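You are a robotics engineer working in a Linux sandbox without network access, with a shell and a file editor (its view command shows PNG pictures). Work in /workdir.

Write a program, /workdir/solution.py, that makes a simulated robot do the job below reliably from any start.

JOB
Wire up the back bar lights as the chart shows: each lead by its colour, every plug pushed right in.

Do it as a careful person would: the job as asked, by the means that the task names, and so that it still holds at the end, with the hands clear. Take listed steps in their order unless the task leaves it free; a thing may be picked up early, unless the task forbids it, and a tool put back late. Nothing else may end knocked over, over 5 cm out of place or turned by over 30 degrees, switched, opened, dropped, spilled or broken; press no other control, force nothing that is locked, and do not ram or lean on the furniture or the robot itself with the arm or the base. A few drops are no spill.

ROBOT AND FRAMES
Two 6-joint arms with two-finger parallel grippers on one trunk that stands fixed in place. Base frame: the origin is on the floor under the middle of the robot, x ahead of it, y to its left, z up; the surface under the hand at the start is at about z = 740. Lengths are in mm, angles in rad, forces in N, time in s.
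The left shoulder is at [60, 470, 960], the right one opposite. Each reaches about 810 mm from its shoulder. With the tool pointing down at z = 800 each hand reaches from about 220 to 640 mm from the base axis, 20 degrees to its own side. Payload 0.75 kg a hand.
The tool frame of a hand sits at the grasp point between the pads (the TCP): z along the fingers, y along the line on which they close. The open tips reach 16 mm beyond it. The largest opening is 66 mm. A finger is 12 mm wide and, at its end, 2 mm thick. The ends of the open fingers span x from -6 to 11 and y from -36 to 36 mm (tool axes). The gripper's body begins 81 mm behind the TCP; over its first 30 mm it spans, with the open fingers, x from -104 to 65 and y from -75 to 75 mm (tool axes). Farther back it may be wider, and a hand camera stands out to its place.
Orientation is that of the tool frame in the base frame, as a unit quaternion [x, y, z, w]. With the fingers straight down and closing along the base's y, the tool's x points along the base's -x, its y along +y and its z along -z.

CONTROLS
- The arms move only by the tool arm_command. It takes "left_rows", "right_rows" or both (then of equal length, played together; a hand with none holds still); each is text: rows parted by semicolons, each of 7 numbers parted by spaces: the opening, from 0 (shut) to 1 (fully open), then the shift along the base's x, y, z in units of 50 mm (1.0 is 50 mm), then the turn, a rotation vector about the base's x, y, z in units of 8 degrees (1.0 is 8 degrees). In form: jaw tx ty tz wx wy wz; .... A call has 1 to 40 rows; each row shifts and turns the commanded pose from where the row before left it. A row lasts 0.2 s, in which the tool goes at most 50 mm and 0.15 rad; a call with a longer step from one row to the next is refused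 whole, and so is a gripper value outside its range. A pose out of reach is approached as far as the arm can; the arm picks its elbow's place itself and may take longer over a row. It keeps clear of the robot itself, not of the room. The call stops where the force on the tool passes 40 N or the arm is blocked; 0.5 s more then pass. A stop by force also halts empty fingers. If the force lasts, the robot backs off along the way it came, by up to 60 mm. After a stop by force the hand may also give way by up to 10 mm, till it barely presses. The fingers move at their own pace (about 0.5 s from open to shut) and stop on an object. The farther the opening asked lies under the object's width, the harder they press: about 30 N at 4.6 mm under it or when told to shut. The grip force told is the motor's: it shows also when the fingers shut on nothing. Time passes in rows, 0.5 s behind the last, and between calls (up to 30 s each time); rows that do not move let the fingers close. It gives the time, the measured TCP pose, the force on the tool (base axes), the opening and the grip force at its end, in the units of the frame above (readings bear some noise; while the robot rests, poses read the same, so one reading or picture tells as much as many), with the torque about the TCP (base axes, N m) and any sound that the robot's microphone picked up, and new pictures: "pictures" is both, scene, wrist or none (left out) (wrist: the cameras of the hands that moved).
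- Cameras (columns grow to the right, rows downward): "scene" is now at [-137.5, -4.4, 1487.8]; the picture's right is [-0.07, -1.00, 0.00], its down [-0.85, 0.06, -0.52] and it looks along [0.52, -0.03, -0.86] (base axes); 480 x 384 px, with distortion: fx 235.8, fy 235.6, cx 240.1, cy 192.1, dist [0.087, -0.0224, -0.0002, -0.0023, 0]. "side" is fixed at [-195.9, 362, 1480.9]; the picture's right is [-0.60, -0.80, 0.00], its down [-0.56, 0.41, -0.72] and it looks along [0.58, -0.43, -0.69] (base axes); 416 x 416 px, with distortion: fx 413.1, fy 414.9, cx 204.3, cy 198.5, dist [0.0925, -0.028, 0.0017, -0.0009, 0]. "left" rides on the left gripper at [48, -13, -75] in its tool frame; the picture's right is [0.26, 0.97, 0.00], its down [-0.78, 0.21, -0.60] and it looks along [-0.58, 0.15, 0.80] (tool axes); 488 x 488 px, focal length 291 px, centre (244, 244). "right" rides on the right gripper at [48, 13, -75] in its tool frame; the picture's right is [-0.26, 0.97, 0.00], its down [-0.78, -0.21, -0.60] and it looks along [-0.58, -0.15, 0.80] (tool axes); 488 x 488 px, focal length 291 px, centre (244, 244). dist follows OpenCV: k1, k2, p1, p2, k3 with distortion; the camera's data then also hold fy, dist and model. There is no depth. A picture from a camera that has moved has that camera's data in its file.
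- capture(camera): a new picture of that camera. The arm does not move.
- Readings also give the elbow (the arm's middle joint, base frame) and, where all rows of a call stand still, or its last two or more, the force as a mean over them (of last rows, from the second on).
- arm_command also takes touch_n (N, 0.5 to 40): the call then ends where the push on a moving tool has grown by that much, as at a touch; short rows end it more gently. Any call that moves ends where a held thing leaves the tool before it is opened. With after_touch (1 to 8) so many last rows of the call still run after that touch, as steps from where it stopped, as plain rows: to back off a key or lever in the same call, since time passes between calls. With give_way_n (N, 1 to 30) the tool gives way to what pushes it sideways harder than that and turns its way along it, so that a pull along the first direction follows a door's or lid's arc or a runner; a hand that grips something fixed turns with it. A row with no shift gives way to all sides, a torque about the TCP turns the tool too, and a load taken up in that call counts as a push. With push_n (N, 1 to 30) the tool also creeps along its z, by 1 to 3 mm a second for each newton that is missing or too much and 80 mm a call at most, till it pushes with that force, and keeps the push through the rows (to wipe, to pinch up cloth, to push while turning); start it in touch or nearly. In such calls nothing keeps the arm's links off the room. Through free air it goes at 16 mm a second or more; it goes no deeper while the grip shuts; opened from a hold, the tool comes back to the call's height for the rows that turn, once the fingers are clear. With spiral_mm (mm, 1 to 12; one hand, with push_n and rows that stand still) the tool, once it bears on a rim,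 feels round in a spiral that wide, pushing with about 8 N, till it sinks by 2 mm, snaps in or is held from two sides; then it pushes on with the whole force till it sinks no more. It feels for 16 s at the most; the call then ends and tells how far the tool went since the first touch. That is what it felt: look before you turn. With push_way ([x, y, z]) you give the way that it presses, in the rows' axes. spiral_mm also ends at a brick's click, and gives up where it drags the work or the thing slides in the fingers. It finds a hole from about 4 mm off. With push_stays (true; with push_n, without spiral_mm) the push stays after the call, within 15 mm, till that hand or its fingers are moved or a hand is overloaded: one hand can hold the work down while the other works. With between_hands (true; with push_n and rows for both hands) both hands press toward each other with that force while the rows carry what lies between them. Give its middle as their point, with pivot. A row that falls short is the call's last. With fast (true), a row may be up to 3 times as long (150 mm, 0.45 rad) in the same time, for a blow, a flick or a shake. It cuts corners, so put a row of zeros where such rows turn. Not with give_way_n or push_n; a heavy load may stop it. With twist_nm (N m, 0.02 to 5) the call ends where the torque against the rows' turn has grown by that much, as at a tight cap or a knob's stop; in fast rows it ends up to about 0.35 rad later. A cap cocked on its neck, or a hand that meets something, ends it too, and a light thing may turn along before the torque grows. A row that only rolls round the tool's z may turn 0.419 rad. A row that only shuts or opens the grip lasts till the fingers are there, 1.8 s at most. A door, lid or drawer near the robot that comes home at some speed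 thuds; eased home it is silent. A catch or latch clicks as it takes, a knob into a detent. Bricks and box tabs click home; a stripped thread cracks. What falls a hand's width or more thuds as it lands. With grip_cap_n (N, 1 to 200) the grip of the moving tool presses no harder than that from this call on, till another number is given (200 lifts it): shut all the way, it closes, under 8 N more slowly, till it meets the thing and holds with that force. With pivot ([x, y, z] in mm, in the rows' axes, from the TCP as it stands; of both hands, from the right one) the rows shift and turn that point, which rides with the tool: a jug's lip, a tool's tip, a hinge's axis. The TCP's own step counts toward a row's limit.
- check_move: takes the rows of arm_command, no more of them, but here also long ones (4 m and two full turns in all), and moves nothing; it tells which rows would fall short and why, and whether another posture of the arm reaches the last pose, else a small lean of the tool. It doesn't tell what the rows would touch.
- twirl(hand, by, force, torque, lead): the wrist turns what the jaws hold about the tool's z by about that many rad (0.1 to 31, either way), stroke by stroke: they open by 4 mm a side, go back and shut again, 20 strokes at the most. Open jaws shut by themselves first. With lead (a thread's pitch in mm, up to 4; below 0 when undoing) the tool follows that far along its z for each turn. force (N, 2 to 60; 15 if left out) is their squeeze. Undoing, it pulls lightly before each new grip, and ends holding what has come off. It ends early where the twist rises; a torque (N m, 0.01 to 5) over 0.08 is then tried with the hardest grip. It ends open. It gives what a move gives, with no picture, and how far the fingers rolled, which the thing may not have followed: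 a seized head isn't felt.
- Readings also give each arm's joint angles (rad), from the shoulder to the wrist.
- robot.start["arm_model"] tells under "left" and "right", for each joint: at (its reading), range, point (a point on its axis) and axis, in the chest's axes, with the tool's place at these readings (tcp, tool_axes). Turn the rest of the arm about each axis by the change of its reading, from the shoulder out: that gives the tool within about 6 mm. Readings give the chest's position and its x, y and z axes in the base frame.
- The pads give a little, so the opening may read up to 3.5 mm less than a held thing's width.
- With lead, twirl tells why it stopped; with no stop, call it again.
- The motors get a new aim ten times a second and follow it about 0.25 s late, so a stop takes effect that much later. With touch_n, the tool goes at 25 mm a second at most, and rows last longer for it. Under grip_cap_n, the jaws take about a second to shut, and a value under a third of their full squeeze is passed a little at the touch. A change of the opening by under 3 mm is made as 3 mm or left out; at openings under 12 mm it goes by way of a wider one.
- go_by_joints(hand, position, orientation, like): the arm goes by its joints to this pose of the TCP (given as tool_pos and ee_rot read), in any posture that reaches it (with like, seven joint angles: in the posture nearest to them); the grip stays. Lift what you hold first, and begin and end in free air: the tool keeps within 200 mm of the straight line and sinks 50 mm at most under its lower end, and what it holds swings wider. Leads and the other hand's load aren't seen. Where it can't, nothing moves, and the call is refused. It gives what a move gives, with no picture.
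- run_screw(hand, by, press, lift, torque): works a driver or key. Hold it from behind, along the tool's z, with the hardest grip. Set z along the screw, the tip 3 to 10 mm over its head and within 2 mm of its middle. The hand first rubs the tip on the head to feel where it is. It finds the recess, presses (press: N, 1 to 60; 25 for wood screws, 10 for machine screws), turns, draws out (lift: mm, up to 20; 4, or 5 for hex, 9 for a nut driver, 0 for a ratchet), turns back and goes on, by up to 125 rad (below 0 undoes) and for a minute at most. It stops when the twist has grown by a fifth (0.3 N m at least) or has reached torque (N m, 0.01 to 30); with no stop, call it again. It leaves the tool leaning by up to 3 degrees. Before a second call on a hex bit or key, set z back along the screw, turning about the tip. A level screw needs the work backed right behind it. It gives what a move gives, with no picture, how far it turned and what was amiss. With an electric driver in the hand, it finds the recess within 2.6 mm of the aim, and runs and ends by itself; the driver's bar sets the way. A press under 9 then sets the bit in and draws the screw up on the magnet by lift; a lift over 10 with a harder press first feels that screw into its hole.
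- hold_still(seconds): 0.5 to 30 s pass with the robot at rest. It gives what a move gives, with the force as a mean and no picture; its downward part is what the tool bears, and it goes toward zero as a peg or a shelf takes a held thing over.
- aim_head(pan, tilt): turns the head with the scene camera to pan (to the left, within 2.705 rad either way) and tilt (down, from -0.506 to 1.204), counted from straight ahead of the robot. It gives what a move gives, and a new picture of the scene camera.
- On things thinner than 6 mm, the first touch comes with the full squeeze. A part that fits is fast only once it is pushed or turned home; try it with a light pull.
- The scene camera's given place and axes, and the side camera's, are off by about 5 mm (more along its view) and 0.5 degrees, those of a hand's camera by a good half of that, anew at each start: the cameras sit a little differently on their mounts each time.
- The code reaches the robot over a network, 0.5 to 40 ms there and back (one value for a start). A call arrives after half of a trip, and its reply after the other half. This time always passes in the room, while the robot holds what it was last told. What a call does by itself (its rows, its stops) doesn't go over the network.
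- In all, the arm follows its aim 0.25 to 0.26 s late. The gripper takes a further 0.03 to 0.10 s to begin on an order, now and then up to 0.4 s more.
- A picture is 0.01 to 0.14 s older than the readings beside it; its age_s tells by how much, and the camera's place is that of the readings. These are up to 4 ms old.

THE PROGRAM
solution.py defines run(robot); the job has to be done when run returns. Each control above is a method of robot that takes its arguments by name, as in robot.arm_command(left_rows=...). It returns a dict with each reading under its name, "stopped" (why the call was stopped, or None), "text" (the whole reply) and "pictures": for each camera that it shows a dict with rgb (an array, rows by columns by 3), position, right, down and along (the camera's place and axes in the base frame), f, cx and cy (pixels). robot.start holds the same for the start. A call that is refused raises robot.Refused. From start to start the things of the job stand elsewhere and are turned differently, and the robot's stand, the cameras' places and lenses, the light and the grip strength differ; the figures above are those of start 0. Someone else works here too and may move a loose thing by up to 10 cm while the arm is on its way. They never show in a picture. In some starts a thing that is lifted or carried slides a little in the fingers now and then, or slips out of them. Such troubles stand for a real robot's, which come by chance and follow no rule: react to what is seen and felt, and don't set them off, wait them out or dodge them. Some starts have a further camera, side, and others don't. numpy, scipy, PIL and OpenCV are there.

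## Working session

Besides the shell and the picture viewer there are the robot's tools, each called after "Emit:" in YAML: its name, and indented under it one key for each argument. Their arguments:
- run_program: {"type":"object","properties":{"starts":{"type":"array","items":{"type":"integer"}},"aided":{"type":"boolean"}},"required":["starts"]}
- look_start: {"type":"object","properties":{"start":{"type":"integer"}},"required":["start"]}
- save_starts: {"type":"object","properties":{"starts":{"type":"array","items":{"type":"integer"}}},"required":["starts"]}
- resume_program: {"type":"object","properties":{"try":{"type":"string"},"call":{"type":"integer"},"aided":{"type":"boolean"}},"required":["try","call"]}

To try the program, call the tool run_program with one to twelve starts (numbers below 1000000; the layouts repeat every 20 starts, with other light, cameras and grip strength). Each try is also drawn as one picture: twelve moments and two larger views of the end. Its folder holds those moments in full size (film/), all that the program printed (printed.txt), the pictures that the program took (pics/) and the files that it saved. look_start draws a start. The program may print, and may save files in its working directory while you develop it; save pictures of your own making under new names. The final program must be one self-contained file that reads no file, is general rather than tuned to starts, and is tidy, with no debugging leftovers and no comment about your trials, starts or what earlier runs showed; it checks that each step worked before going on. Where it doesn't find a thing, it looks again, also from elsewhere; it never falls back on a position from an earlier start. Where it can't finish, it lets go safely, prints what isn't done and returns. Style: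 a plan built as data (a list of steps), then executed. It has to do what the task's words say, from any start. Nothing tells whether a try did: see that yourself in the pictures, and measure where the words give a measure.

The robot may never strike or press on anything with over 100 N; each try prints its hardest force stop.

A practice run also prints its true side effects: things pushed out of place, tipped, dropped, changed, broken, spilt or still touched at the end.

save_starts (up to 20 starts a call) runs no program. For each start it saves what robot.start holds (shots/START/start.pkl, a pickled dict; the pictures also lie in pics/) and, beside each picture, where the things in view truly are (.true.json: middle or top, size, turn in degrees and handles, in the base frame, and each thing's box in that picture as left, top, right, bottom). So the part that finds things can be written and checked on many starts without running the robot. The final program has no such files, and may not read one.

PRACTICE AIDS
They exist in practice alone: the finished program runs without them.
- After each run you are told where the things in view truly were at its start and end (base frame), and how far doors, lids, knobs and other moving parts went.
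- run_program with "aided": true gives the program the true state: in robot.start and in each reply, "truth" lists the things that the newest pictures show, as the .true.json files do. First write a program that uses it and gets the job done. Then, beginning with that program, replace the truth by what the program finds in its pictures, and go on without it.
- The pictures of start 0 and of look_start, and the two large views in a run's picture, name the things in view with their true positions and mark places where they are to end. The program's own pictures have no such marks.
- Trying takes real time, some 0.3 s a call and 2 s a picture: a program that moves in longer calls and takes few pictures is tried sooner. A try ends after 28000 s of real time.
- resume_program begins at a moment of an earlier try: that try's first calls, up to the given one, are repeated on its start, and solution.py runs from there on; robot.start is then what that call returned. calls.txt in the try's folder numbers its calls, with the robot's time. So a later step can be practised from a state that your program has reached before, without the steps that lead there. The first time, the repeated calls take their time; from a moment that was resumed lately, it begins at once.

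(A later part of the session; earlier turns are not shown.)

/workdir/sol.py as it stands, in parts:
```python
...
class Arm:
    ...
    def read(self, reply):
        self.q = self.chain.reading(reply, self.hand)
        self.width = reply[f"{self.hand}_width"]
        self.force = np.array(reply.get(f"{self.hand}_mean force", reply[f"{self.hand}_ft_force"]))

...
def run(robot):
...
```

Emit:
run_program:
  starts: [1,3,9,13,15,19]

```text
start 1: the program ran to its end; ended at 1247 s after 539 calls; force stops 2, the hardest at 40 N; side effects: none; picture: runs/010_start1/film.png
truly, at the start (base frame, mm): black lead middle [360.0, 198.0, 743.0]; black plug middle [372.0, 334.0, 746.0], turned -6.0 degrees; black plug middle [348.0, 62.0, 746.0], turned -4.0 degrees; white lead middle [360.0, -248.0, 743.0]; white plug middle [364.0, -111.0, 746.0], turned -2.0 degrees; white plug middle [358.0, -384.0, 746.0], turned -1.0 degrees; red lead middle [324.0, -89.0, 743.0]; red plug middle [327.0, 148.0, 746.0], turned -17.0 degrees; red plug middle [321.0, -325.0, 746.0], turned 50.0 degrees; blue lead middle [293.0, -1.0, 743.0]; blue plug middle [281.0, 255.0, 746.0], turned -175.0 degrees; blue plug middle [258.0, -251.0, 746.0], turned 157.0 degrees; yellow lead middle [223.0, 112.0, 743.0]; yellow plug middle [234.0, 308.0, 746.0], turned -177.0 degrees; yellow plug middle [213.0, -85.0, 746.0], turned 28.0 degrees
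truly, at the end (base frame, mm): black lead middle [358.0, 289.0, 780.0]; black plug middle [432.0, 310.0, 770.0], turned -91.0 degrees; black plug middle [312.0, 251.0, 752.0], turned -76.0 degrees; white lead middle [359.0, 120.0, 759.0]; white plug middle [431.0, 168.0, 770.0], turned 139.0 degrees; white plug middle [432.0, 84.0, 770.0], turned -92.0 degrees; red lead middle [330.0, -108.0, 752.0]; red plug middle [432.0, 38.0, 770.0], turned -91.0 degrees; red plug middle [432.0, -250.0, 770.0], turned 91.0 degrees; blue lead middle [334.0, -179.0, 760.0]; blue plug middle [432.0, -350.0, 770.0], turned 90.0 degrees; blue plug middle [432.0, -8.0, 770.0], turned -92.0 degrees; yellow lead middle [394.0, -153.0, 758.0]; yellow plug middle [432.0, -150.0, 770.0], turned 90.0 degrees; yellow plug middle [431.0, -54.0, 770.0], turned -89.0 degrees

start 3: the program ran to its end; ended at 1562 s after 618 calls; force stops 6, the hardest at 40 N; side effects: none; picture: runs/010_start3/film.png
truly, at the start (base frame, mm): black lead middle [448.0, 214.0, 743.0]; black plug middle [446.0, 351.0, 747.0], turned -1.0 degrees; black plug middle [450.0, 77.0, 747.0], turned 1.0 degrees; white lead middle [462.0, -274.0, 743.0]; white plug middle [476.0, -138.0, 746.0], turned 169.0 degrees; white plug middle [464.0, -410.0, 746.0], turned -175.0 degrees; red lead middle [411.0, 11.0, 747.0]; red plug middle [439.0, 232.0, 747.0], turned -163.0 degrees; red plug middle [364.0, -213.0, 747.0], turned -178.0 degrees; blue lead middle [414.0, 55.0, 743.0]; blue plug middle [383.0, 309.0, 746.0], turned -173.0 degrees; blue plug middle [403.0, -198.0, 746.0], turned 163.0 degrees; yellow lead middle [360.0, 87.0, 744.0]; yellow plug middle [348.0, 282.0, 746.0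], turned -175.0 degrees; yellow plug middle [408.0, -99.0, 747.0], turned -136.0 degrees; wiring chart middle [734.0, 124.0, 873.0], turned -85.0 degrees
truly, at the end (base frame, mm): black lead middle [448.0, 218.0, 773.0]; black plug middle [481.0, 308.0, 770.0], turned -84.0 degrees; black plug middle [481.0, 219.0, 770.0], turned -85.0 degrees; white lead middle [413.0, 108.0, 768.0]; white plug middle [482.0, 169.0, 769.0], turned 101.0 degrees; white plug middle [482.0, 84.0, 769.0], turned -94.0 degrees; red lead middle [392.0, 55.0, 760.0]; red plug middle [481.0, 39.0, 770.0], turned 84.0 degrees; red plug middle [310.0, -77.0, 749.0], turned 35.0 degrees; blue lead middle [364.0, -145.0, 760.0]; blue plug middle [395.0, -346.0, 748.0], turned -134.0 degrees; blue plug middle [482.0, -8.0, 770.0], turned -93.0 degrees; yellow lead middle [380.0, -81.0, 760.0]; yellow plug middle [481.0, -54.0, 770.0], turned 89.0 degrees; yellow plug middle [482.0, -150.0, 770.0], turned -90.0 degrees

start 9: the program ran to its end; ended at 27 s after 10 calls; force stops 0; side effects: none; picture: runs/010_start9/film.png
truly, at the start (base frame, mm): black lead middle [505.0, 282.0, 743.0]; black plug middle [512.0, 418.0, 746.0], turned -3.0 degrees; black plug middle [500.0, 145.0, 746.0], turned -2.0 degrees; white lead middle [472.0, -235.0, 743.0]; white plug middle [500.0, -101.0, 746.0], turned -12.0 degrees; white plug middle [444.0, -369.0, 746.0], turned -11.0 degrees; red lead middle [426.0, 95.0, 744.0]; red plug middle [414.0, 332.0, 746.0], turned -178.0 degrees; red plug middle [446.0, -141.0, 747.0], turned -156.0 degrees; blue lead middle [459.0, 12.0, 743.0]; blue plug middle [516.0, 262.0, 747.0], turned 70.0 degrees; blue plug middle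 [409.0, -240.0, 746.0], turned 7.0 degrees; yellow lead middle [330.0, 40.0, 743.0]; yellow plug middle [325.0, 236.0, 746.0], turned -173.0 degrees; yellow plug middle [335.0, -157.0, 746.0], turned 32.0 degrees
truly, at the end (base frame, mm): black lead middle [505.0, 282.0, 743.0]; black plug middle [512.0, 418.0, 746.0], turned -3.0 degrees; black plug middle [500.0, 145.0, 746.0], turned -2.0 degrees; white lead middle [472.0, -235.0, 743.0]; white plug middle [500.0, -101.0, 746.0], turned -12.0 degrees; white plug middle [444.0, -369.0, 746.0], turned -11.0 degrees; red lead middle [426.0, 95.0, 744.0]; red plug middle [414.0, 332.0, 746.0], turned -178.0 degrees; red plug middle [446.0, -141.0, 747.0], turned -156.0 degrees; blue lead middle [459.0, 12.0, 743.0]; blue plug middle [516.0, 262.0, 747.0], turned 70.0 degrees; blue plug middle [409.0, -240.0, 746.0], turned 7.0 degrees; yellow lead middle [330.0, 40.0, 743.0]; yellow plug middle [325.0, 236.0, 746.0], turned -173.0 degrees; yellow plug middle [335.0, -157.0, 746.0], turned 32.0 degrees; wiring chart middle [812.0, 122.0, 873.0], turned -92.0 degrees

start 13: the program ran to its end; ended at 1198 s after 515 calls; force stops 0; side effects: none; picture: runs/010_start13/film.png
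truly, at the start (base frame, mm): black lead middle [400.0, 202.0, 743.0]; black plug middle [387.0, 339.0, 746.0], turned 5.0 degrees; black plug middle [413.0, 67.0, 746.0], turned 6.0 degrees; white lead middle [340.0, -223.0, 743.0]; white plug middle [339.0, -86.0, 746.0], turned 0.0 degrees; white plug middle [343.0, -359.0, 746.0], turned 1.0 degrees; red lead middle [298.0, 75.0, 743.0]; red plug middle [296.0, 312.0, 746.0], turned -3.0 degrees; red plug middle [301.0, -162.0, 746.0], turned 3.0 degrees; blue lead middle [250.0, 81.0, 743.0]; blue plug middle [228.0, 337.0, 746.0], turned 2.0 degrees; blue plug middle [270.0, -175.0, 746.0], turned 13.0 degrees; yellow lead middle [224.0, 28.0, 743.0]; yellow plug middle [189.0, 219.0, 746.0], turned -158.0 degrees; yellow plug middle [225.0, -168.0, 746.0], turned 178.0 degrees
truly, at the end (base frame, mm): black lead middle [359.0, 263.0, 761.0]; black plug middle [432.0, 310.0, 770.0], turned -90.0 degrees; black plug middle [432.0, 221.0, 770.0], turned -108.0 degrees; white lead middle [358.0, 118.0, 765.0]; white plug middle [431.0, 169.0, 770.0], turned -100.0 degrees; white plug middle [432.0, 84.0, 770.0], turned -102.0 degrees; red lead middle [404.0, -112.0, 756.0]; red plug middle [432.0, -250.0, 770.0], turned 90.0 degrees; red plug middle [431.0, 37.0, 769.0], turned -94.0 degrees; blue lead middle [413.0, -195.0, 759.0]; blue plug middle [431.0, -350.0, 770.0], turned 90.0 degrees; blue plug middle [432.0, -8.0, 770.0], turned -105.0 degrees; yellow lead middle [342.0, -110.0, 770.0]; yellow plug middle [432.0, -150.0, 770.0], turned 91.0 degrees; yellow plug middle [432.0, -54.0, 770.0], turned -90.0 degrees

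start 15: the program ran to its end; ended at 1571 s after 633 calls; force stops 3, the hardest at 40 N; side effects: none; picture: runs/010_start15/film.png
truly, at the start (base frame, mm): black lead middle [454.0, 185.0, 743.0]; black plug middle [458.0, 322.0, 746.0], turned -2.0 degrees; black plug middle [450.0, 49.0, 746.0], turned -1.0 degrees; white lead middle [400.0, -148.0, 745.0]; white plug middle [430.0, -15.0, 746.0], turned -17.0 degrees; white plug middle [387.0, -284.0, 746.0], turned -6.0 degrees; red lead middle [401.0, 1.0, 743.0]; red plug middle [366.0, 235.0, 746.0], turned 7.0 degrees; red plug middle [433.0, -233.0, 746.0], turned 2.0 degrees; blue lead middle [334.0, 111.0, 744.0]; blue plug middle [333.0, 368.0, 746.0], turned 177.0 degrees; blue plug middle [332.0, -145.0, 746.0], turned 179.0 degrees; yellow lead middle [337.0, 197.0, 743.0]; yellow plug middle [386.0, 387.0, 746.0], turned 171.0 degrees; yellow plug middle [288.0, 7.0, 746.0], turned -7.0 degrees
truly, at the end (base frame, mm): black lead middle [387.0, 355.0, 755.0]; black plug middle [481.0, 410.0, 770.0], turned -88.0 degrees; black plug middle [391.0, 240.0, 747.0], turned 40.0 degrees; white lead middle [408.0, 225.0, 763.0]; white plug middle [482.0, 269.0, 770.0], turned -91.0 degrees; white plug middle [481.0, 184.0, 770.0], turned 89.0 degrees; red lead middle [435.0, 125.0, 753.0]; red plug middle [360.0, 241.0, 747.0], turned -126.0 degrees; red plug middle [481.0, 138.0, 770.0], turned 90.0 degrees; blue lead middle [381.0, -80.0, 755.0]; blue plug middle [482.0, -250.0, 770.0], turned -90.0 degrees; blue plug middle [481.0, 91.0, 770.0], turned -89.0 degrees; yellow lead middle [405.0, -41.0, 759.0]; yellow plug middle [482.0, -49.0, 770.0], turned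 88.0 degrees; yellow plug middle [482.0, 46.0, 770.0], turned -115.0 degrees

start 19: the program ran to its end; ended at 1314 s after 520 calls; force stops 3, the hardest at 47 N; side effects: none; picture: runs/010_start19/film.png
truly, at the start (base frame, mm): black lead middle [379.0, 233.0, 743.0]; black plug middle [409.0, 367.0, 746.0], turned -13.0 degrees; black plug middle [345.0, 101.0, 746.0], turned -17.0 degrees; white lead middle [365.0, -116.0, 745.0]; white plug middle [346.0, 20.0, 746.0], turned -171.0 degrees; white plug middle [372.0, -252.0, 746.0], turned -178.0 degrees; red lead middle [371.0, 94.0, 744.0]; red plug middle [315.0, 324.0, 746.0], turned 11.0 degrees; red plug middle [427.0, -136.0, 746.0], turned 5.0 degrees; blue lead middle [375.0, -63.0, 743.0]; blue plug middle [390.0, 190.0, 746.0], turned 7.0 degrees; blue plug middle [341.0, -316.0, 746.0], turned -5.0 degrees; yellow lead middle [236.0, 67.0, 743.0]; yellow plug middle [264.0, 262.0, 746.0], turned 177.0 degrees; yellow plug middle [208.0, -127.0, 746.0], turned 23.0 degrees
truly, at the end (base frame, mm): black lead middle [360.0, 269.0, 758.0]; black plug middle [432.0, 310.0, 770.0], turned -91.0 degrees; black plug middle [432.0, 221.0, 770.0], turned 91.0 degrees; white lead middle [375.0, 91.0, 769.0]; white plug middle [431.0, 168.0, 770.0], turned 94.0 degrees; white plug middle [431.0, 83.0, 770.0], turned -88.0 degrees; red lead middle [357.0, -144.0, 755.0]; red plug middle [432.0, -250.0, 770.0], turned -92.0 degrees; red plug middle [431.0, 37.0, 770.0], turned 93.0 degrees; blue lead middle [335.0, -54.0, 752.0]; blue plug middle [286.0, -28.0, 750.0], turned 0.0 degrees; blue plug middle [316.0, -251.0, 747.0], turned -23.0 degrees; yellow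 lead middle [328.0, -94.0, 762.0]; yellow plug middle [432.0, -150.0, 770.0], turned -85.0 degrees; yellow plug middle [432.0, -54.0, 770.0], turned -97.0 degrees
```

```bash
cd /workdir && tail -8 runs/010_start9/out.txt | cut -c1-200; for s in 1 3 13 15 19; do echo "--- $s"; grep -E "TROUBLE|END|Error" runs/010_start$s/out.txt | cut -c5-110 | sort | uniq -c | sort -rn; done; sed -n '1,48p' runs/010_start1/out.txt | cut -c1-170
```

```text
    ~~~~~~~~~~~~~^^
  File "solution.py", line 1573, in g
    try: r=f(self,*a,**k)
           ~^^^^^^^^^^^^^
  File "solution.py", line 1143, in calibrate
    raise Trouble(f"the {hand} camera doesn't make out the board")
<run_path>.Trouble: the left camera doesn't make out the board
 10 END real 31 cpu 4
--- 1
      3 TROUBLE in push : the black plug didn't snap into the dimmer IN socket
      2 TROUBLE in close_in : the black plug isn't where it was
      1 TROUBLE in take : the fingers missed the black lead
      1 TROUBLE in carry_out : the black lead isn't in the dimmer IN socket
      1 END real 1864 cpu 103
--- 3
      2 TROUBLE in push : the blue plug didn't snap into the till light socket
      2 TROUBLE in close_in : the black plug isn't where it was
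      1 TROUBLE in take : the fingers missed the red lead
      1 TROUBLE in push : the red plug didn't snap into the splitter A socket
      1 TROUBLE in line_up : a move was cut short: stopped in row 23 (right hand): the force on the tool passed it
      1 TROUBLE in line_up : a move was cut short: stopped in row 21 (right hand): the force on the tool passed it
      1 TROUBLE in line_up : a move was cut short: stopped in row 18 (right hand): the force on the tool passed it
      1 TROUBLE in line_up : a move was cut short: stopped in row 15 (right hand): the force on the tool passed it
      1 TROUBLE in close_in : the red lead can't be gripped
      1 TROUBLE in close_in : the black lead can't be gripped
      1 TROUBLE in carry_out : the red lead isn't in the menu light socket
      1 TROUBLE in carry_out : the blue lead isn't in the till light socket
      1 TROUBLE in attempt : a move was cut short: stopped in row 9 (right hand): the held thing left the tool; th
      1 END real 2586 cpu 127
--- 13
      1 TROUBLE in push : the red plug didn't snap into the menu light socket
      1 END real 1969 cpu 96
--- 15
      9 TROUBLE in close_in : the red plug isn't where it was
      9 TROUBLE in close_in : the black plug isn't where it was
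      5 TROUBLE in push : the yellow plug didn't snap into the shelf light socket
      2 TROUBLE in close_in : the blue lead can't be gripped
      1 TROUBLE in carry_out : the red lead isn't in the menu light socket
      1 TROUBLE in carry_out : the black lead isn't in the dimmer IN socket
      1 TROUBLE in attempt : a move was cut short: stopped in row 8 (left hand): the force on the tool passed its 
      1 END real 2288 cpu 146
--- 19
     11 TROUBLE in close_in : the blue plug isn't where it was
      5 TROUBLE in choose : no yellow plug is to be had
      1 TROUBLE in push : the red plug didn't snap into the splitter A socket
      1 TROUBLE in close_in : the black lead can't be gripped
      1 TROUBLE in carry_out : the blue lead isn't in the till light socket
      1 TROUBLE in carry_out : the blue lead isn't in the splitter B socket
      1 TROUBLE in attempt : the right hand didn't get where it was sent
      1 TROUBLE in attempt : the left hand didn't get where it was sent
      1 TROUBLE in attempt : a move was cut short: stopped in row 7 (left hand): the held thing left the tool; the
      1 END real 1966 cpu 137
 10 board [441.    4.3 740. ] {'left': 8, 'right': 9}
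 10 ===== black power pack OUT {('l', 20): (np.float64(0.6), 8), ('l', 15): (0.7, 8), ('l', 10): (0.9, 8)}
 14 survey 1s ['(367,336,85°)0.85', '(344,63,-94°)0.81']
 14 choose 0s left behind 3 pitch 20 roll 0 FIT clutter 0.00 cost 0.6 plug (367,336,85°)
 17 close_in 1s left behind 3 pitch 20 roll 0 FIT clutter 0.00 cost 0.6 plug (368,334,86°) [0.77]
 19    shut at [-0.4  0.5  0.3] [-3.5  0.2 13.2]
 20 take True w 11.7 N 24.9 held [ 0.5  0.  12.6]
 21 hold [ 1.3  0.  -0.5] pitch 1.3 [ 66.  67. -43.] w 11.7 2
 23 push from [-3.9  0.3 -0.8] [ 0.1 -0.  -0.2] roll 8
 36     -3.4/6 -2.1/5 -0.8/6 -0.0/7 1.0/9 3.5/9 4.0/14 6.2/16 8.1/17* 9.2/17 8.8/-3
 36 ===== black dimmer IN {('l', 15): (0.2, 0), ('l', 20): (np.float64(0.4), 0), ('l', 10): (0.5, 0)}
 40 survey 1s ['(334,101,-86°)0.73']
 40 choose 0s left behind 82 pitch 0 roll 0 relay clutter 0.00 cost 12.1 plug (334,101,-86°)
 43 close_in 1s left behind 86 pitch 0 roll 0 relay clutter 0.00 cost 12.2 plug (333,103,-82°) [0.56]
 45    shut at [ 0.1 -0.6  0.1] [ 0.2  0.7 12.6]
 46 take False w 1.3 N 25.1 held [-41.5   0.   13.6]
 46 rest at 0s (315,236,-120°)
 54 survey 1s ['(295,173,-97°)0.80']
 54 choose 0s left behind 30 pitch 0 roll 0 relay clutter 0.00 cost 10.8 plug (295,173,-97°)
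 57 close_in 1s left behind 30 pitch 0 roll 0 relay clutter 0.00 cost 10.8 plug (294,173,-98°) [0.65]
 59    shut at [ 1.  -0.1 -0.1] [-1.9  2.1  8.7]
 60 take False w 3.1 N 25.2 held [-25.5   0.   13.7]
 60 rest at 0s (327,248,-120°)
 68 survey 1s ['(319,186,-93°)0.85']
 68 choose 0s left behind 3 pitch 0 roll 0 relay clutter 0.00 cost 6.0 plug (319,186,-93°)
 71 close_in 0s left behind 3 pitch 0 roll 0 relay clutter 0.01 cost 7.3 plug (317,186,-85°) [0.73]
 73    shut at [-0.6  1.3  0. ] [-1.4  2.2  9.8]
 74 take True w 11.7 N 24.3 held [ 7.1 -0.   9.7]
 74 rest at 0s (327,260,-140°)
 82 survey 1s ['(302,188,-104°)0.82']
 82 choose 0s left behind 3 pitch 15 roll 0 FIT clutter 0.00 cost 0.2 plug (302,188,-104°)
 85 close_in 0s left behind 3 pitch 15 roll 0 FIT clutter 0.00 cost 0.2 plug (302,187,-103°) [0.59]
 87    shut at [ 0.8 -0.3  0.3] [-2.5  2.6  7.8]
 88 take True w 11.4 N 25.5 held [ 1.5  0.  11.7]
 89 hold [ 0.9 -0.   0.2] pitch 6.7 [ 61.  -7. -39.] w 11.4 3
 91 push from [-4.3 -0.3 -0.4] [-0.3 -0.  -0.1] roll 0
110     -2.6/5 -2.1/4 -1.0/6 1.2/3 2.4/9 2.5/13 2.7/14 2.9/19 3.0/23 3.3/26 7.1/22 7.5/28 7.8/31 9.2/32 11.2/32 15.1/33 17.5/36 17.1/2 -36.5/-6
110 TROUBLE in push : the black plug didn't snap into the dimmer IN socket
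110 rest at 0s (339,236,-120°)
118 survey 1s ['(328,191,-88°)0.80']
118 choose 0s left behind 3 pitch 15 roll 0 FIT clutter 0.00 cost 0.2 plug (328,191,-88°)
121 close_in 1s left behind 3 pitch 15 roll 0 FIT clutter 0.00 cost 0.2 plug (328,190,-84°) [0.65]
123    shut at [0.3 0.7 0.5] [-0.7  2.1 10.5]
124 take True w 11.4 N 24.5 held [ 1.1  0.  12. ]
125 hold [ 0.9 -0.   0.1] pitch 6.2 [ 60. -11. -39.] w 11.4 3
127 push from [-4.1 -0.6  0.2] [ 0.1  0.1 -0. ] roll 0
144 STOP stopped in row 2 (left hand): the force on the tool passed its limit at 40 N (the readings are from after the stop); the commanded pose is now the mea
145     -3.2/6 -2.3/6 -0.4/5 3.2/7 3.4/12 3.6/15 3.6/18 5.5/16 6.3/18 6.4/24 6.4/25 7.2/25 7.5/31 10.6/32 13.8/31 18.1/28 17.7/-4 -33.6/-7
```

```bash
cd /workdir && ls runs/010_start1/*.jpg | head -30 | xargs -n1 basename | tr '\n' ' '; python3 - <<'EOF'
import cv2,numpy as np
d='runs/010_start1/'
a=[cv2.imread(d+n+'.jpg')[100:400,130:560] for n in ('040_survey','054_survey','082_survey')]
b=[cv2.resize(cv2.imread(d+n+'.jpg')[250:800,250:800],(430,430)) for n in ('043_hover','085_hover')]+[cv2.resize(cv2.imread(d+'089_hold.jpg'),(430,430))]
cv2.imwrite('v/a.png',np.vstack([np.hstack(a),np.hstack(b)]))
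EOF
```

```text
014_survey.jpg 017_hover.jpg 021_hold.jpg 040_survey.jpg 043_hover.jpg 046_rest.jpg 054_survey.jpg 057_hover.jpg 060_rest.jpg 068_survey.jpg 071_hover.jpg 074_rest.jpg 082_survey.jpg 085_hover.jpg 089_hold.jpg 110_rest.jpg 118_survey.jpg 121_hover.jpg 125_hold.jpg 145_rest.jpg 153_survey.jpg 161_survey.jpg 167_hover.jpg 175_survey.jpg 178_hover.jpg 182_hold.jpg 199_rest.jpg 207_survey.jpg 216_survey.jpg 218_hover.jpg 
```

View /workdir/v/a.png

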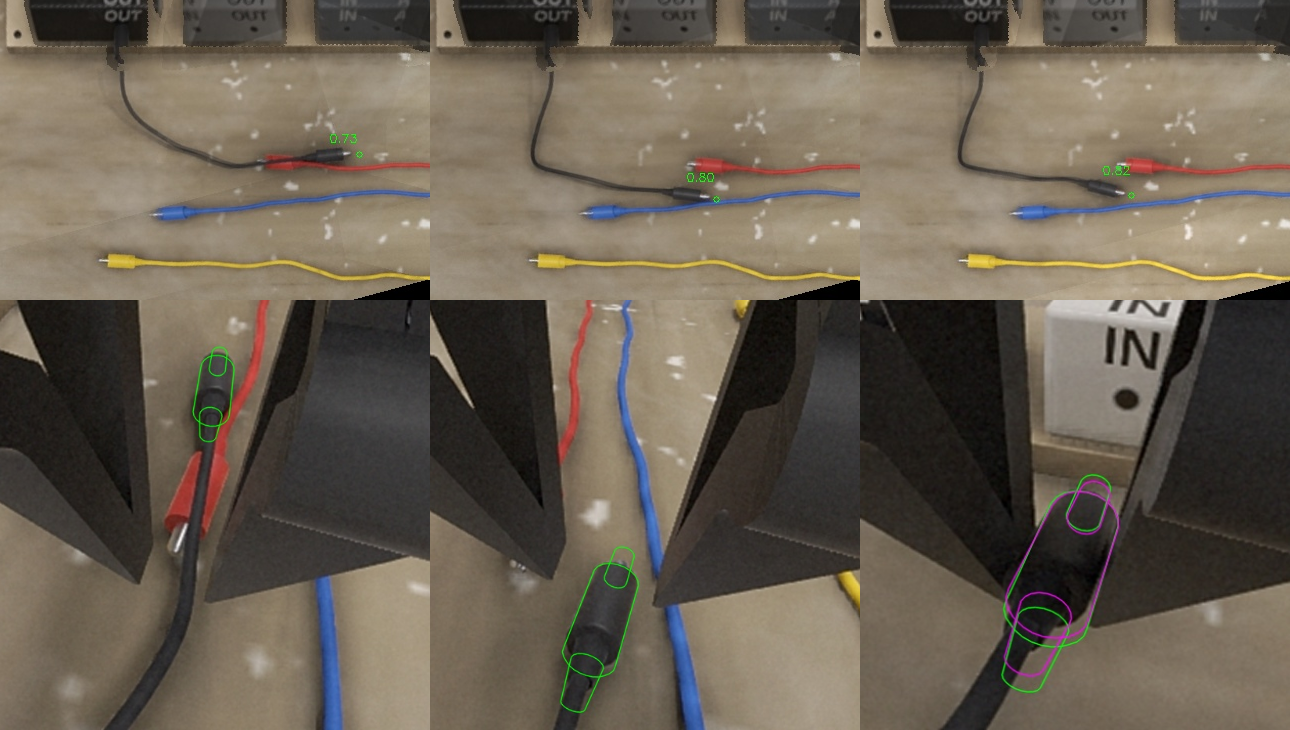

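```bash
cd /workdir && cat > t_hold.py <<'EOF'
import re,sys,glob
for d in sys.argv[1:]:
    L=open(d+'/out.txt').read().split('\n');c=None
    for i,l in enumerate(L):
        if '=====' in l: c=l.split()[2]
        if ' take ' in l: tk=l[l.index('held')+5:]
        if ' hold ' in l:
            tr=[x for x in L[i:i+5] if re.search(r'\d/\d',x)]
            if not tr: continue
            t=tr[0].split()[1:];sn=[x for x in t if '*' in x];f=[(float(x.split('/')[0]),float(x.split('/')[1].strip('*'))) for x in t]
            d15=next((a for a,b in f if b>=f[0][1]+6),None)
            print(d[-7:].strip('_star'),l.split()[0],c[:3],re.sub(r'\s+',' ',l[l.index('['):l.index(' w ')]).replace('. ',' '),'|',d15,sn[0] if sn else 'FAIL')
EOF
python3 t_hold.py runs/010_start{1,3,13,15,19}
```

```text
1 21 bla [ 1.3 0 -0.5] pitch 1.3 [ 66 67 -43.] | 4.0 8.1/17*
1 89 bla [ 0.9 -0 0.2] pitch 6.7 [ 61 -7 -39.] | 2.5 FAIL
1 125 bla [ 0.9 -0 0.1] pitch 6.2 [ 60 -11 -39.] | 3.4 FAILTraceback (most recent call last):
  File "/workdir/t_hold.py", line 6, in <module>
    if ' take ' in l: tk=l[l.index('held')+5:]
                           ~~~~~~~^^^^^^^^
ValueError: substring not found
```

```bash
cd /workdir && sed -i '/ take /d' t_hold.py && python3 t_hold.py runs/010_start{1,3,13,15,19} | sed 's/pitch //' | paste - - | column -t -s$'\t' | cut -c1-170
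```

```text
bash: column: command not found
```

```bash
cd /workdir && python3 t_hold.py runs/010_start{1,3,13,15,19} | sed 's/pitch //; s/\[ /[/g; s/\.\]/]/g'; python3 - <<'EOF'
import cv2,numpy as np,re,glob,subprocess
out=subprocess.run('python3 t_hold.py runs/010_start1 runs/010_start3 runs/010_start13 runs/010_start15 runs/010_start19',shell=True,capture_output=True,text=True).stdout.split('\n')
F=[l.split() for l in out if 'FAIL' in l];S=[l.split() for l in out if '*' in l][::7]
ims=[]
for t in F[:12]+S[:6]:
    im=cv2.imread('runs/010_start%s/%03d_hold.jpg'%(t[0],int(t[1])))[110:440,90:330].copy();cv2.putText(im,' '.join(t[:2]+t[-1:]),(2,14),0,.5,(255,255,255));ims.append(im)
while len(ims)<18: ims.append(ims[0]*0)
cv2.imwrite('v/a.png',np.vstack([np.hstack(ims[i:i+6]) for i in (0,6,12)]))
EOF
```

```text
1 21 bla [1.3 0 -0.5] 1.3 [66 67 -43] | 4.0 8.1/17*
1 89 bla [0.9 -0 0.2] 6.7 [61 -7 -39] | 2.5 FAIL
1 125 bla [0.9 -0 0.1] 6.2 [60 -11 -39] | 3.4 FAIL
1 182 bla [1.8 0 0.2] 8.4 [33 -46 -31] | 2.5 FAIL
1 236 whi [0.4 0 0.1] -2.0 [13 82 -45] | 2.9 9.5/20*
1 332 whi [0.2 -0 0.3] -0.1 [1 72 -42] | 3.5 8.5/18*
1 358 red [0.5 0 -0.6] -0.5 [76 74 -48] | 4.6 9.3/16*
1 382 red [0.7 0 -0.4] -1.1 [70 79 -45] | 3.9 9.5/17*
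1 410 blu [0.2 -0 0 ] 0.1 [64 82 -43] | 4.5 10.2/30*
1 450 blu [2 -0 0.1] -0.3 [62 72 -24] | 3.3 7.9/18*
1 475 yel [-0.3 -0 0.3] -0.9 [73 87 -44] | 3.8 10.4/19*
1 516 yel [-0.7 0 0.2] -0.8 [67 92 -43] | 4.7 9.9/19*
3 21 bla [2.6 0 -0.3] 1.6 [62 69 -43] | 1.6 7.1/20*
3 79 bla [0.1 -0 -0.1] 0.5 [70 70 -42] | 3.3 9.6/23*
3 120 whi [1.8 0 0.6] -1.5 [-14 61 -14] | 4.0 10.5/26*
3 147 whi [0.8 -0 0.2] -0.3 [-14 66 -39] | 4.9 9.4/15*
3 173 red [8.7 0 -0.6] 6.1 [6 -81 -27] | 13.1 FAIL
3 205 red [-0.5 -0 -0.1] -1.2 [76 27 -35] | 4.4 10.4/22*
3 364 blu [0.3 -0 -0.4] -0.9 [72 80 -44] | 5.2 10.0/24*
3 478 blu [-1.5 -0 0.2] 1.7 [57 47 -43] | 4.5 FAIL
3 528 blu [-1.1 0 0.3] 0.8 [53 40 -31] | 4.5 FAIL
3 566 yel [0.8 0 0.1] -0.7 [78 81 -48] | 2.9 9.6/28*
3 595 yel [0.8 0 -0.2] -0.2 [78 77 -47] | 3.0 9.5/19*
13 21 bla [4 0 -0.7] 1.3 [72 61 -45] | -1.0 6.0/20*
13 50 bla [3 0 -0.4] 0.7 [75 71 -40] | 1.1 7.5/21*
13 92 whi [-0.3 0 0.2] -1.8 [32 88 -48] | 1.9 9.7/25*
13 134 whi [0.3 -0 0.4] -0.6 [9 76 -34] | 2.5 8.8/20*
13 161 red [0.2 0 0.1] -0.8 [75 86 -48] | 4.1 10.7/24*
13 203 red [-0.3 0 0.6] 5.6 [69 -7 -39] | 4.4 FAIL
13 237 red [-0.4 -0 0.3] -0.6 [75 74 -31] | 3.7 9.6/24*
13 265 blu [-0.4 -0 -0 ] -2.2 [72 82 -46] | 4.6 10.5/24*
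13 406 blu [0.3 0 0.9] 4.8 [57 44 -43] | 4.1 8.6/22*
13 433 yel [-0.1 -0 0.6] -0.7 [79 86 -39] | 3.6 10.5/28*
13 490 yel [0.2 -0 0.1] 0.1 [76 72 -21] | 2.2 9.0/25*
15 21 bla [0.9 -0 -1 ] 0.6 [74 65 -45] | 4.5 8.7/18*
15 115 whi [-0.2 -0 0.1] -1.5 [9 62 -49] | 4.7 9.6/16*
15 141 whi [0.3 -0 0.5] -0.7 [10 78 -44] | 4.5 10.0/22*
15 183 red [0.2 -0 0.3] -0.1 [79 83 -48] | 4.4 10.4/24*
15 267 blu [0.6 -0 -0.4] -0.0 [65 78 -40] | 3.8 7.9/24*
15 395 blu [0.7 -0 -0.4] 0.2 [69 71 -46] | 4.4 9.0/18*
15 420 yel [1 0 0.7] -0.9 [77 76 -37] | 2.1 8.6/22*
15 462 yel [-0.4 0 0.1] 1.4 [77 77 -48] | 4.4 FAIL
15 492 yel [0.3 -0 -0 ] -0.3 [78 85 -45] | 3.9 FAIL
15 523 yel [-0.4 -0 0.1] -0.1 [77 85 -47] | 3.2 FAIL
15 553 yel [-0.1 0 0.3] 0.0 [77 82 -44] | 3.2 FAIL
15 583 yel [0 -0 0.3] -0.3 [77 84 -43] | 2.4 FAIL
15 611 yel [0.2 -0 0.3] -1.1 [72 79 -49] | 3.7 10.7/24*
19 21 bla [1 0 -0.8] 0.6 [72 64 -46] | 4.0 9.8/16*
19 83 bla [0.6 0 -0.4] 0.9 [71 73 -48] | 5.0 9.7/17*
19 109 whi [-0.4 -0 0.4] -2.5 [32 87 -42] | 4.8 9.3/15*
19 135 whi [0.3 0 0.4] -1.3 [6 81 -35] | 3.6 10.1/22*
19 162 red [0.7 0 -0.5] -1.1 [77 82 -44] | 2.8 FAIL
19 191 red [1.3 -0 -0.2] 0.2 [75 75 -24] | 2.6 8.3/21*
19 230 red [0.7 -0 -0.2] 1.0 [67 68 -32] | 2.9 10.0/27*
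19 408 yel [-0.5 -0 -0.1] -2.2 [69 87 -41] | 3.3 8.5/22*
19 497 yel [1.1 0 -0.6] -0.3 [68 83 -43] | 4.5 9.1/20*
```

View /workdir/v/a.png

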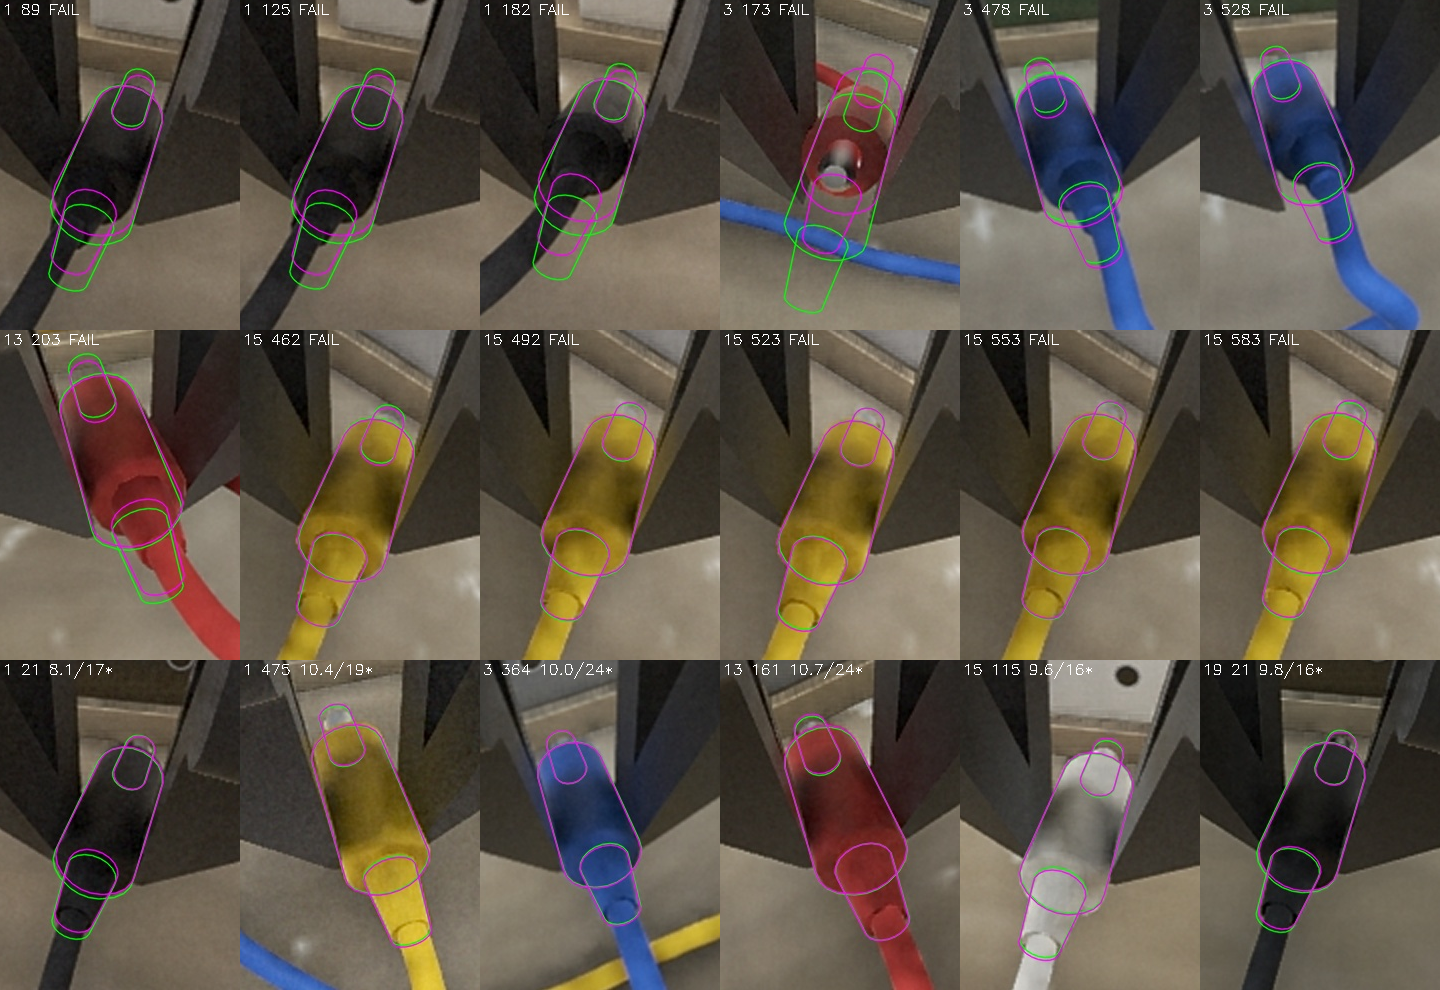

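```bash
cd /workdir && grep -A3 -E "^(462|523|611) hold" runs/010_start15/out.txt | grep -v hold | cut -c1-220;  grep -A3 -E "^162 hold" runs/010_start19/out.txt | grep -v hold| cut -c1-220; grep -A3 -E "^(478) hold" runs/010_start3/out.txt | grep -v hold| cut -c1-220; grep "=====" runs/010_start15/out.txt | tail -2; grep -h gaps runs/010_start{1,19}/out.txt | head -3 | sed 's/np.float64//g; s/array//g; s/  */ /g' | cut -c1-600
```

```text
465 push from [-3.5  0.  -0.4] [0.1 0.  0. ] roll -24
477     -3.3/8 -1.5/8 0.1/9 1.9/2 2.4/7 3.2/10 4.4/18 5.3/24 5.8/27 7.2/29 7.1/1 -36.6/-9
477 TROUBLE in push : the yellow plug didn't snap into the shelf light socket
--
525 push from [-3.8 -0.2 -0.6] [ 0.2 -0.1  0.1] roll -24
538     -2.4/9 -1.0/6 0.7/9 1.6/0 2.0/8 3.2/16 4.2/14 4.5/21 5.6/25 6.5/23 7.1/31 7.0/7 -37.1/-10
538 TROUBLE in push : the yellow plug didn't snap into the shelf light socket
--
613 push from [-3.8  0.  -0.5] [0.1 0.  0.2] roll -24
625 STOP stopped in row 2 (left hand): the force on the tool passed its limit at 40 N (the readings are from after the stop); the commanded pose is now the mea
627     -2.7/6 -1.5/5 -0.3/5 0.7/5 2.3/5 2.7/11 3.7/16 4.9/19 5.7/22 8.5/23 10.7/24* 10.5/-1
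164 push from [-4.1  0.1 -1.1] [ 0.  -0.1  0.1] roll 0
175 STOP stopped in row 2 (left hand): the force on the tool passed its limit at 40 N (the readings are from after the stop); the commanded pose is now the mea
176     -2.3/6 -1.1/4 -0.7/6 0.7/9 1.5/11 2.8/16 4.5/10 4.9/22 5.3/26 5.5/25 5.7/-2 -34.2/-7
480 push from [-4.1  0.2 -0.1] [ 0.1 -0.1  0.1] roll -8
498     -3.1/7 -1.7/8 -1.5/7 -1.3/6 0.8/6 2.8/8 4.5/13 5.1/12 5.2/20 6.0/21 6.7/25 8.1/28 9.6/30 11.1/31 13.0/32 15.4/36 15.3/-4 -37.5/-8
498 TROUBLE in push : the blue plug didn't snap into the till light socket
409 ===== yellow splitter C {('l', 20): (0.0, 0), ('l', 25): (0.2, 0), ('l', 15): (np.float64(0.4), 0)}
438 ===== yellow shelf light {('r', 20): (0.0, 0), ('r', 25): (0.2, 0), ('r', 15): (np.float64(0.4), 0)}
538 gaps {'power pack OUT': ((-1.3), ([ 62., 74., -81.])), 'dimmer IN': ((-33.5), ([-19., -58., -36.])), 'dimmer OUT': ((-11.2), ([86., 98., -0.])), 'splitter IN': ((-0.3), ([ 99., 88., -55.])), 'splitter A': ((-0.5), ([ 93., 82., -79.])), 'till light': ((-0.9), ([ 95., 85., -74.])), 'menu light': ((-0.6), ([ 92., 82., -68.])), 'shelf light': ((0.2), ([ 93., 95., -82.])), 'splitter C': ((-0.1), ([ 94., 91., -78.])), 'splitter B': ((-1.3), ([ 87., 78., -60.]))}
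519 gaps {'power pack OUT': ((-1.4), ([ 63., 77., -81.])), 'dimmer IN': ((-0.2), ([ 79., 57., -79.])), 'dimmer OUT': ((-9.2), ([89., 93., -8.])), 'splitter IN': ((-4.8), ([ 94., 82., -27.])), 'splitter A': ((0.5), ([ 92., 56., -79.])), 'till light': ((-23.7), ([ -66., -100., -79.])), 'menu light': ((-0.8), ([ 88., 72., -74.])), 'shelf light': ((0.3), ([ 94., 90., -81.])), 'splitter C': ((-0.1), ([ 91., 82., -86.])), 'splitter B': ((-38.5), ([-15., -55., -15.]))}
```

```bash
cd /workdir && sed -n '/===== red menu/,/===== blue splitter/p' runs/010_start3/out.txt | grep -vE "shut at|STOP" | cut -c1-130 | head -24; sed -n '/===== black dimmer/,/===== white/p' runs/010_start15/out.txt | head -7| cut -c1-130;  sed -n '/===== blue splitter/,/===== blue till/p' runs/010_start19/out.txt | grep -vE "shut at|STOP" | cut -c1-130 | head -14; grep -B2 "no yellow" runs/010_start19/out.txt | head -3 | cut -c1-130
```

```text
222 ===== red menu light {('r', 15): (0.2, 0), ('r', 20): (0.4, -8), ('r', 10): (0.5, 0)}
226 survey 1s ['(387,-91,-86°)0.96']
226 choose 0s right behind 3 pitch 0 roll 0 relay clutter 0.32 cost 12.8 plug (387,-91,-86°)
229 close_in 0s right behind 3 pitch 0 roll 0 relay clutter 0.17 cost 10.9 plug (386,-90,-90°) [0.97]
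232 take True w 11.8 N 28.5 held [1.1 0.  9.9]
232 rest at 0s (368,-244,-100°)
233 TROUBLE in attempt : a move was cut short: stopped in row 9 (right hand): the held thing left the tool; the commanded pose is 
238 survey 1s ['(423,4,-51°)0.97']
238 choose 0s right behind 3 pitch 0 roll 10 relay clutter 0.00 cost 6.4 plug (423,4,-51°)
241 close_in 1s right behind 3 pitch 0 roll 10 relay clutter 0.00 cost 6.4 plug (423,4,-51°) [0.97]
244 take True w 11.8 N 29.7 held [ 0.3  0.  11.2]
244 rest at 0s (344,-28,-160°)
253 survey 1s ['(358,-30,-59°)0.62']
253 choose 0s right behind 3 pitch 15 roll 0 FIT clutter 0.00 cost 0.2 plug (358,-30,-59°)
263 close_in 1s right behind 3 pitch 15 roll 0 FIT clutter 0.00 cost 0.2 plug (345,-17,137°) [0.89]
266 TROUBLE in take : the fingers missed the red lead
271 survey 1s ['(355,-28,-55°)0.72']
271 choose 0s right behind 3 pitch 15 roll 0 FIT clutter 0.00 cost 0.2 plug (355,-28,-55°)
279 close_in 1s right behind 3 pitch 30 roll 0 FIT clutter 0.00 cost 0.9 plug (346,-17,138°) [0.88]
282 take False w 11.5 N 29.2 held [ 1.7  0.  14.2]
282 rest at 0s (284,-40,-160°)
290 survey 1s ['(287,-16,161°)0.94']
290 choose 0s right behind 3 pitch 15 roll 0 FIT clutter 0.00 cost 0.2 plug (287,-16,161°)
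293 close_in 0s right behind 3 pitch 15 roll 0 FIT clutter 0.00 cost 0.2 plug (285,-14,158°) [0.87]
 36 ===== black dimmer IN {('l', 10): (np.float64(0.5), 0), ('l', 20): (np.float64(0.6), 8), ('l', 15): (0.7, 8)}
 40 survey 2s ['(220,573,-93°)0.84', '(380,200,-80°)0.67', '(219,250,-78°)0.44']
 40 choose 0s left behind 3 pitch 10 roll -10 FIT clutter 0.00 cost 0.9 plug (220,573,-93°)
 42 TROUBLE in close_in : the black plug isn't where it was
 46 survey 2s ['(219,596,90°)0.92', '(219,568,-92°)0.86', '(380,201,-80°)0.65']
 46 choose 0s left behind 3 pitch 10 roll 10 FIT clutter 0.00 cost 0.9 plug (219,596,90°)
 48 TROUBLE in close_in : the black plug isn't where it was
248 ===== blue splitter B {('r', 20): (0.0, 0), ('l', 20): (np.float64(0.2), 0), ('l', 25): (0.2, 0)}
252 survey 2s ['(338,-312,-95°)0.85', '(382,192,99°)0.68']
252 choose 0s left behind 62 pitch 0 roll 0 relay clutter 0.00 cost 11.6 plug (382,192,99°)
255 close_in 0s left behind 62 pitch 0 roll 0 relay clutter 0.00 cost 11.6 plug (383,193,99°) [0.72]
258 take False w 2.0 N 32.6 held [-42.6   0.   13.6]
258 rest at 0s (290,44,100°)
266 survey 1s ['(343,-236,-104°)0.91', '(249,112,89°)0.89']
266 choose 0s right behind 3 pitch 0 roll 0 relay clutter 0.18 cost 11.1 plug (343,-236,-104°)
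268 close_in 0s right behind 3 pitch 0 roll 0 relay clutter 0.10 cost 9.8 plug (344,-235,-105°) [0.91]
271 take True w 11.6 N 32.7 held [0.4 0.  9.7]
271 rest at 0s (326,-304,-80°)
279 survey 2s ['(370,127,-2°)0.94', '(323,-297,-87°)0.89']
279 choose 0s left behind 3 pitch 0 roll 0 relay clutter 0.17 cost 10.9 plug (370,127,-2°)
282 close_in 1s left behind 3 pitch 0 roll 0 relay clutter 0.06 cost 8.8 plug (370,127,-3°) [0.95]
435 rest at 0s (278,56,140°)
444 survey 1s ['(361,71,80°)0.39']
444 TROUBLE in choose : no yellow plug is to be had
```

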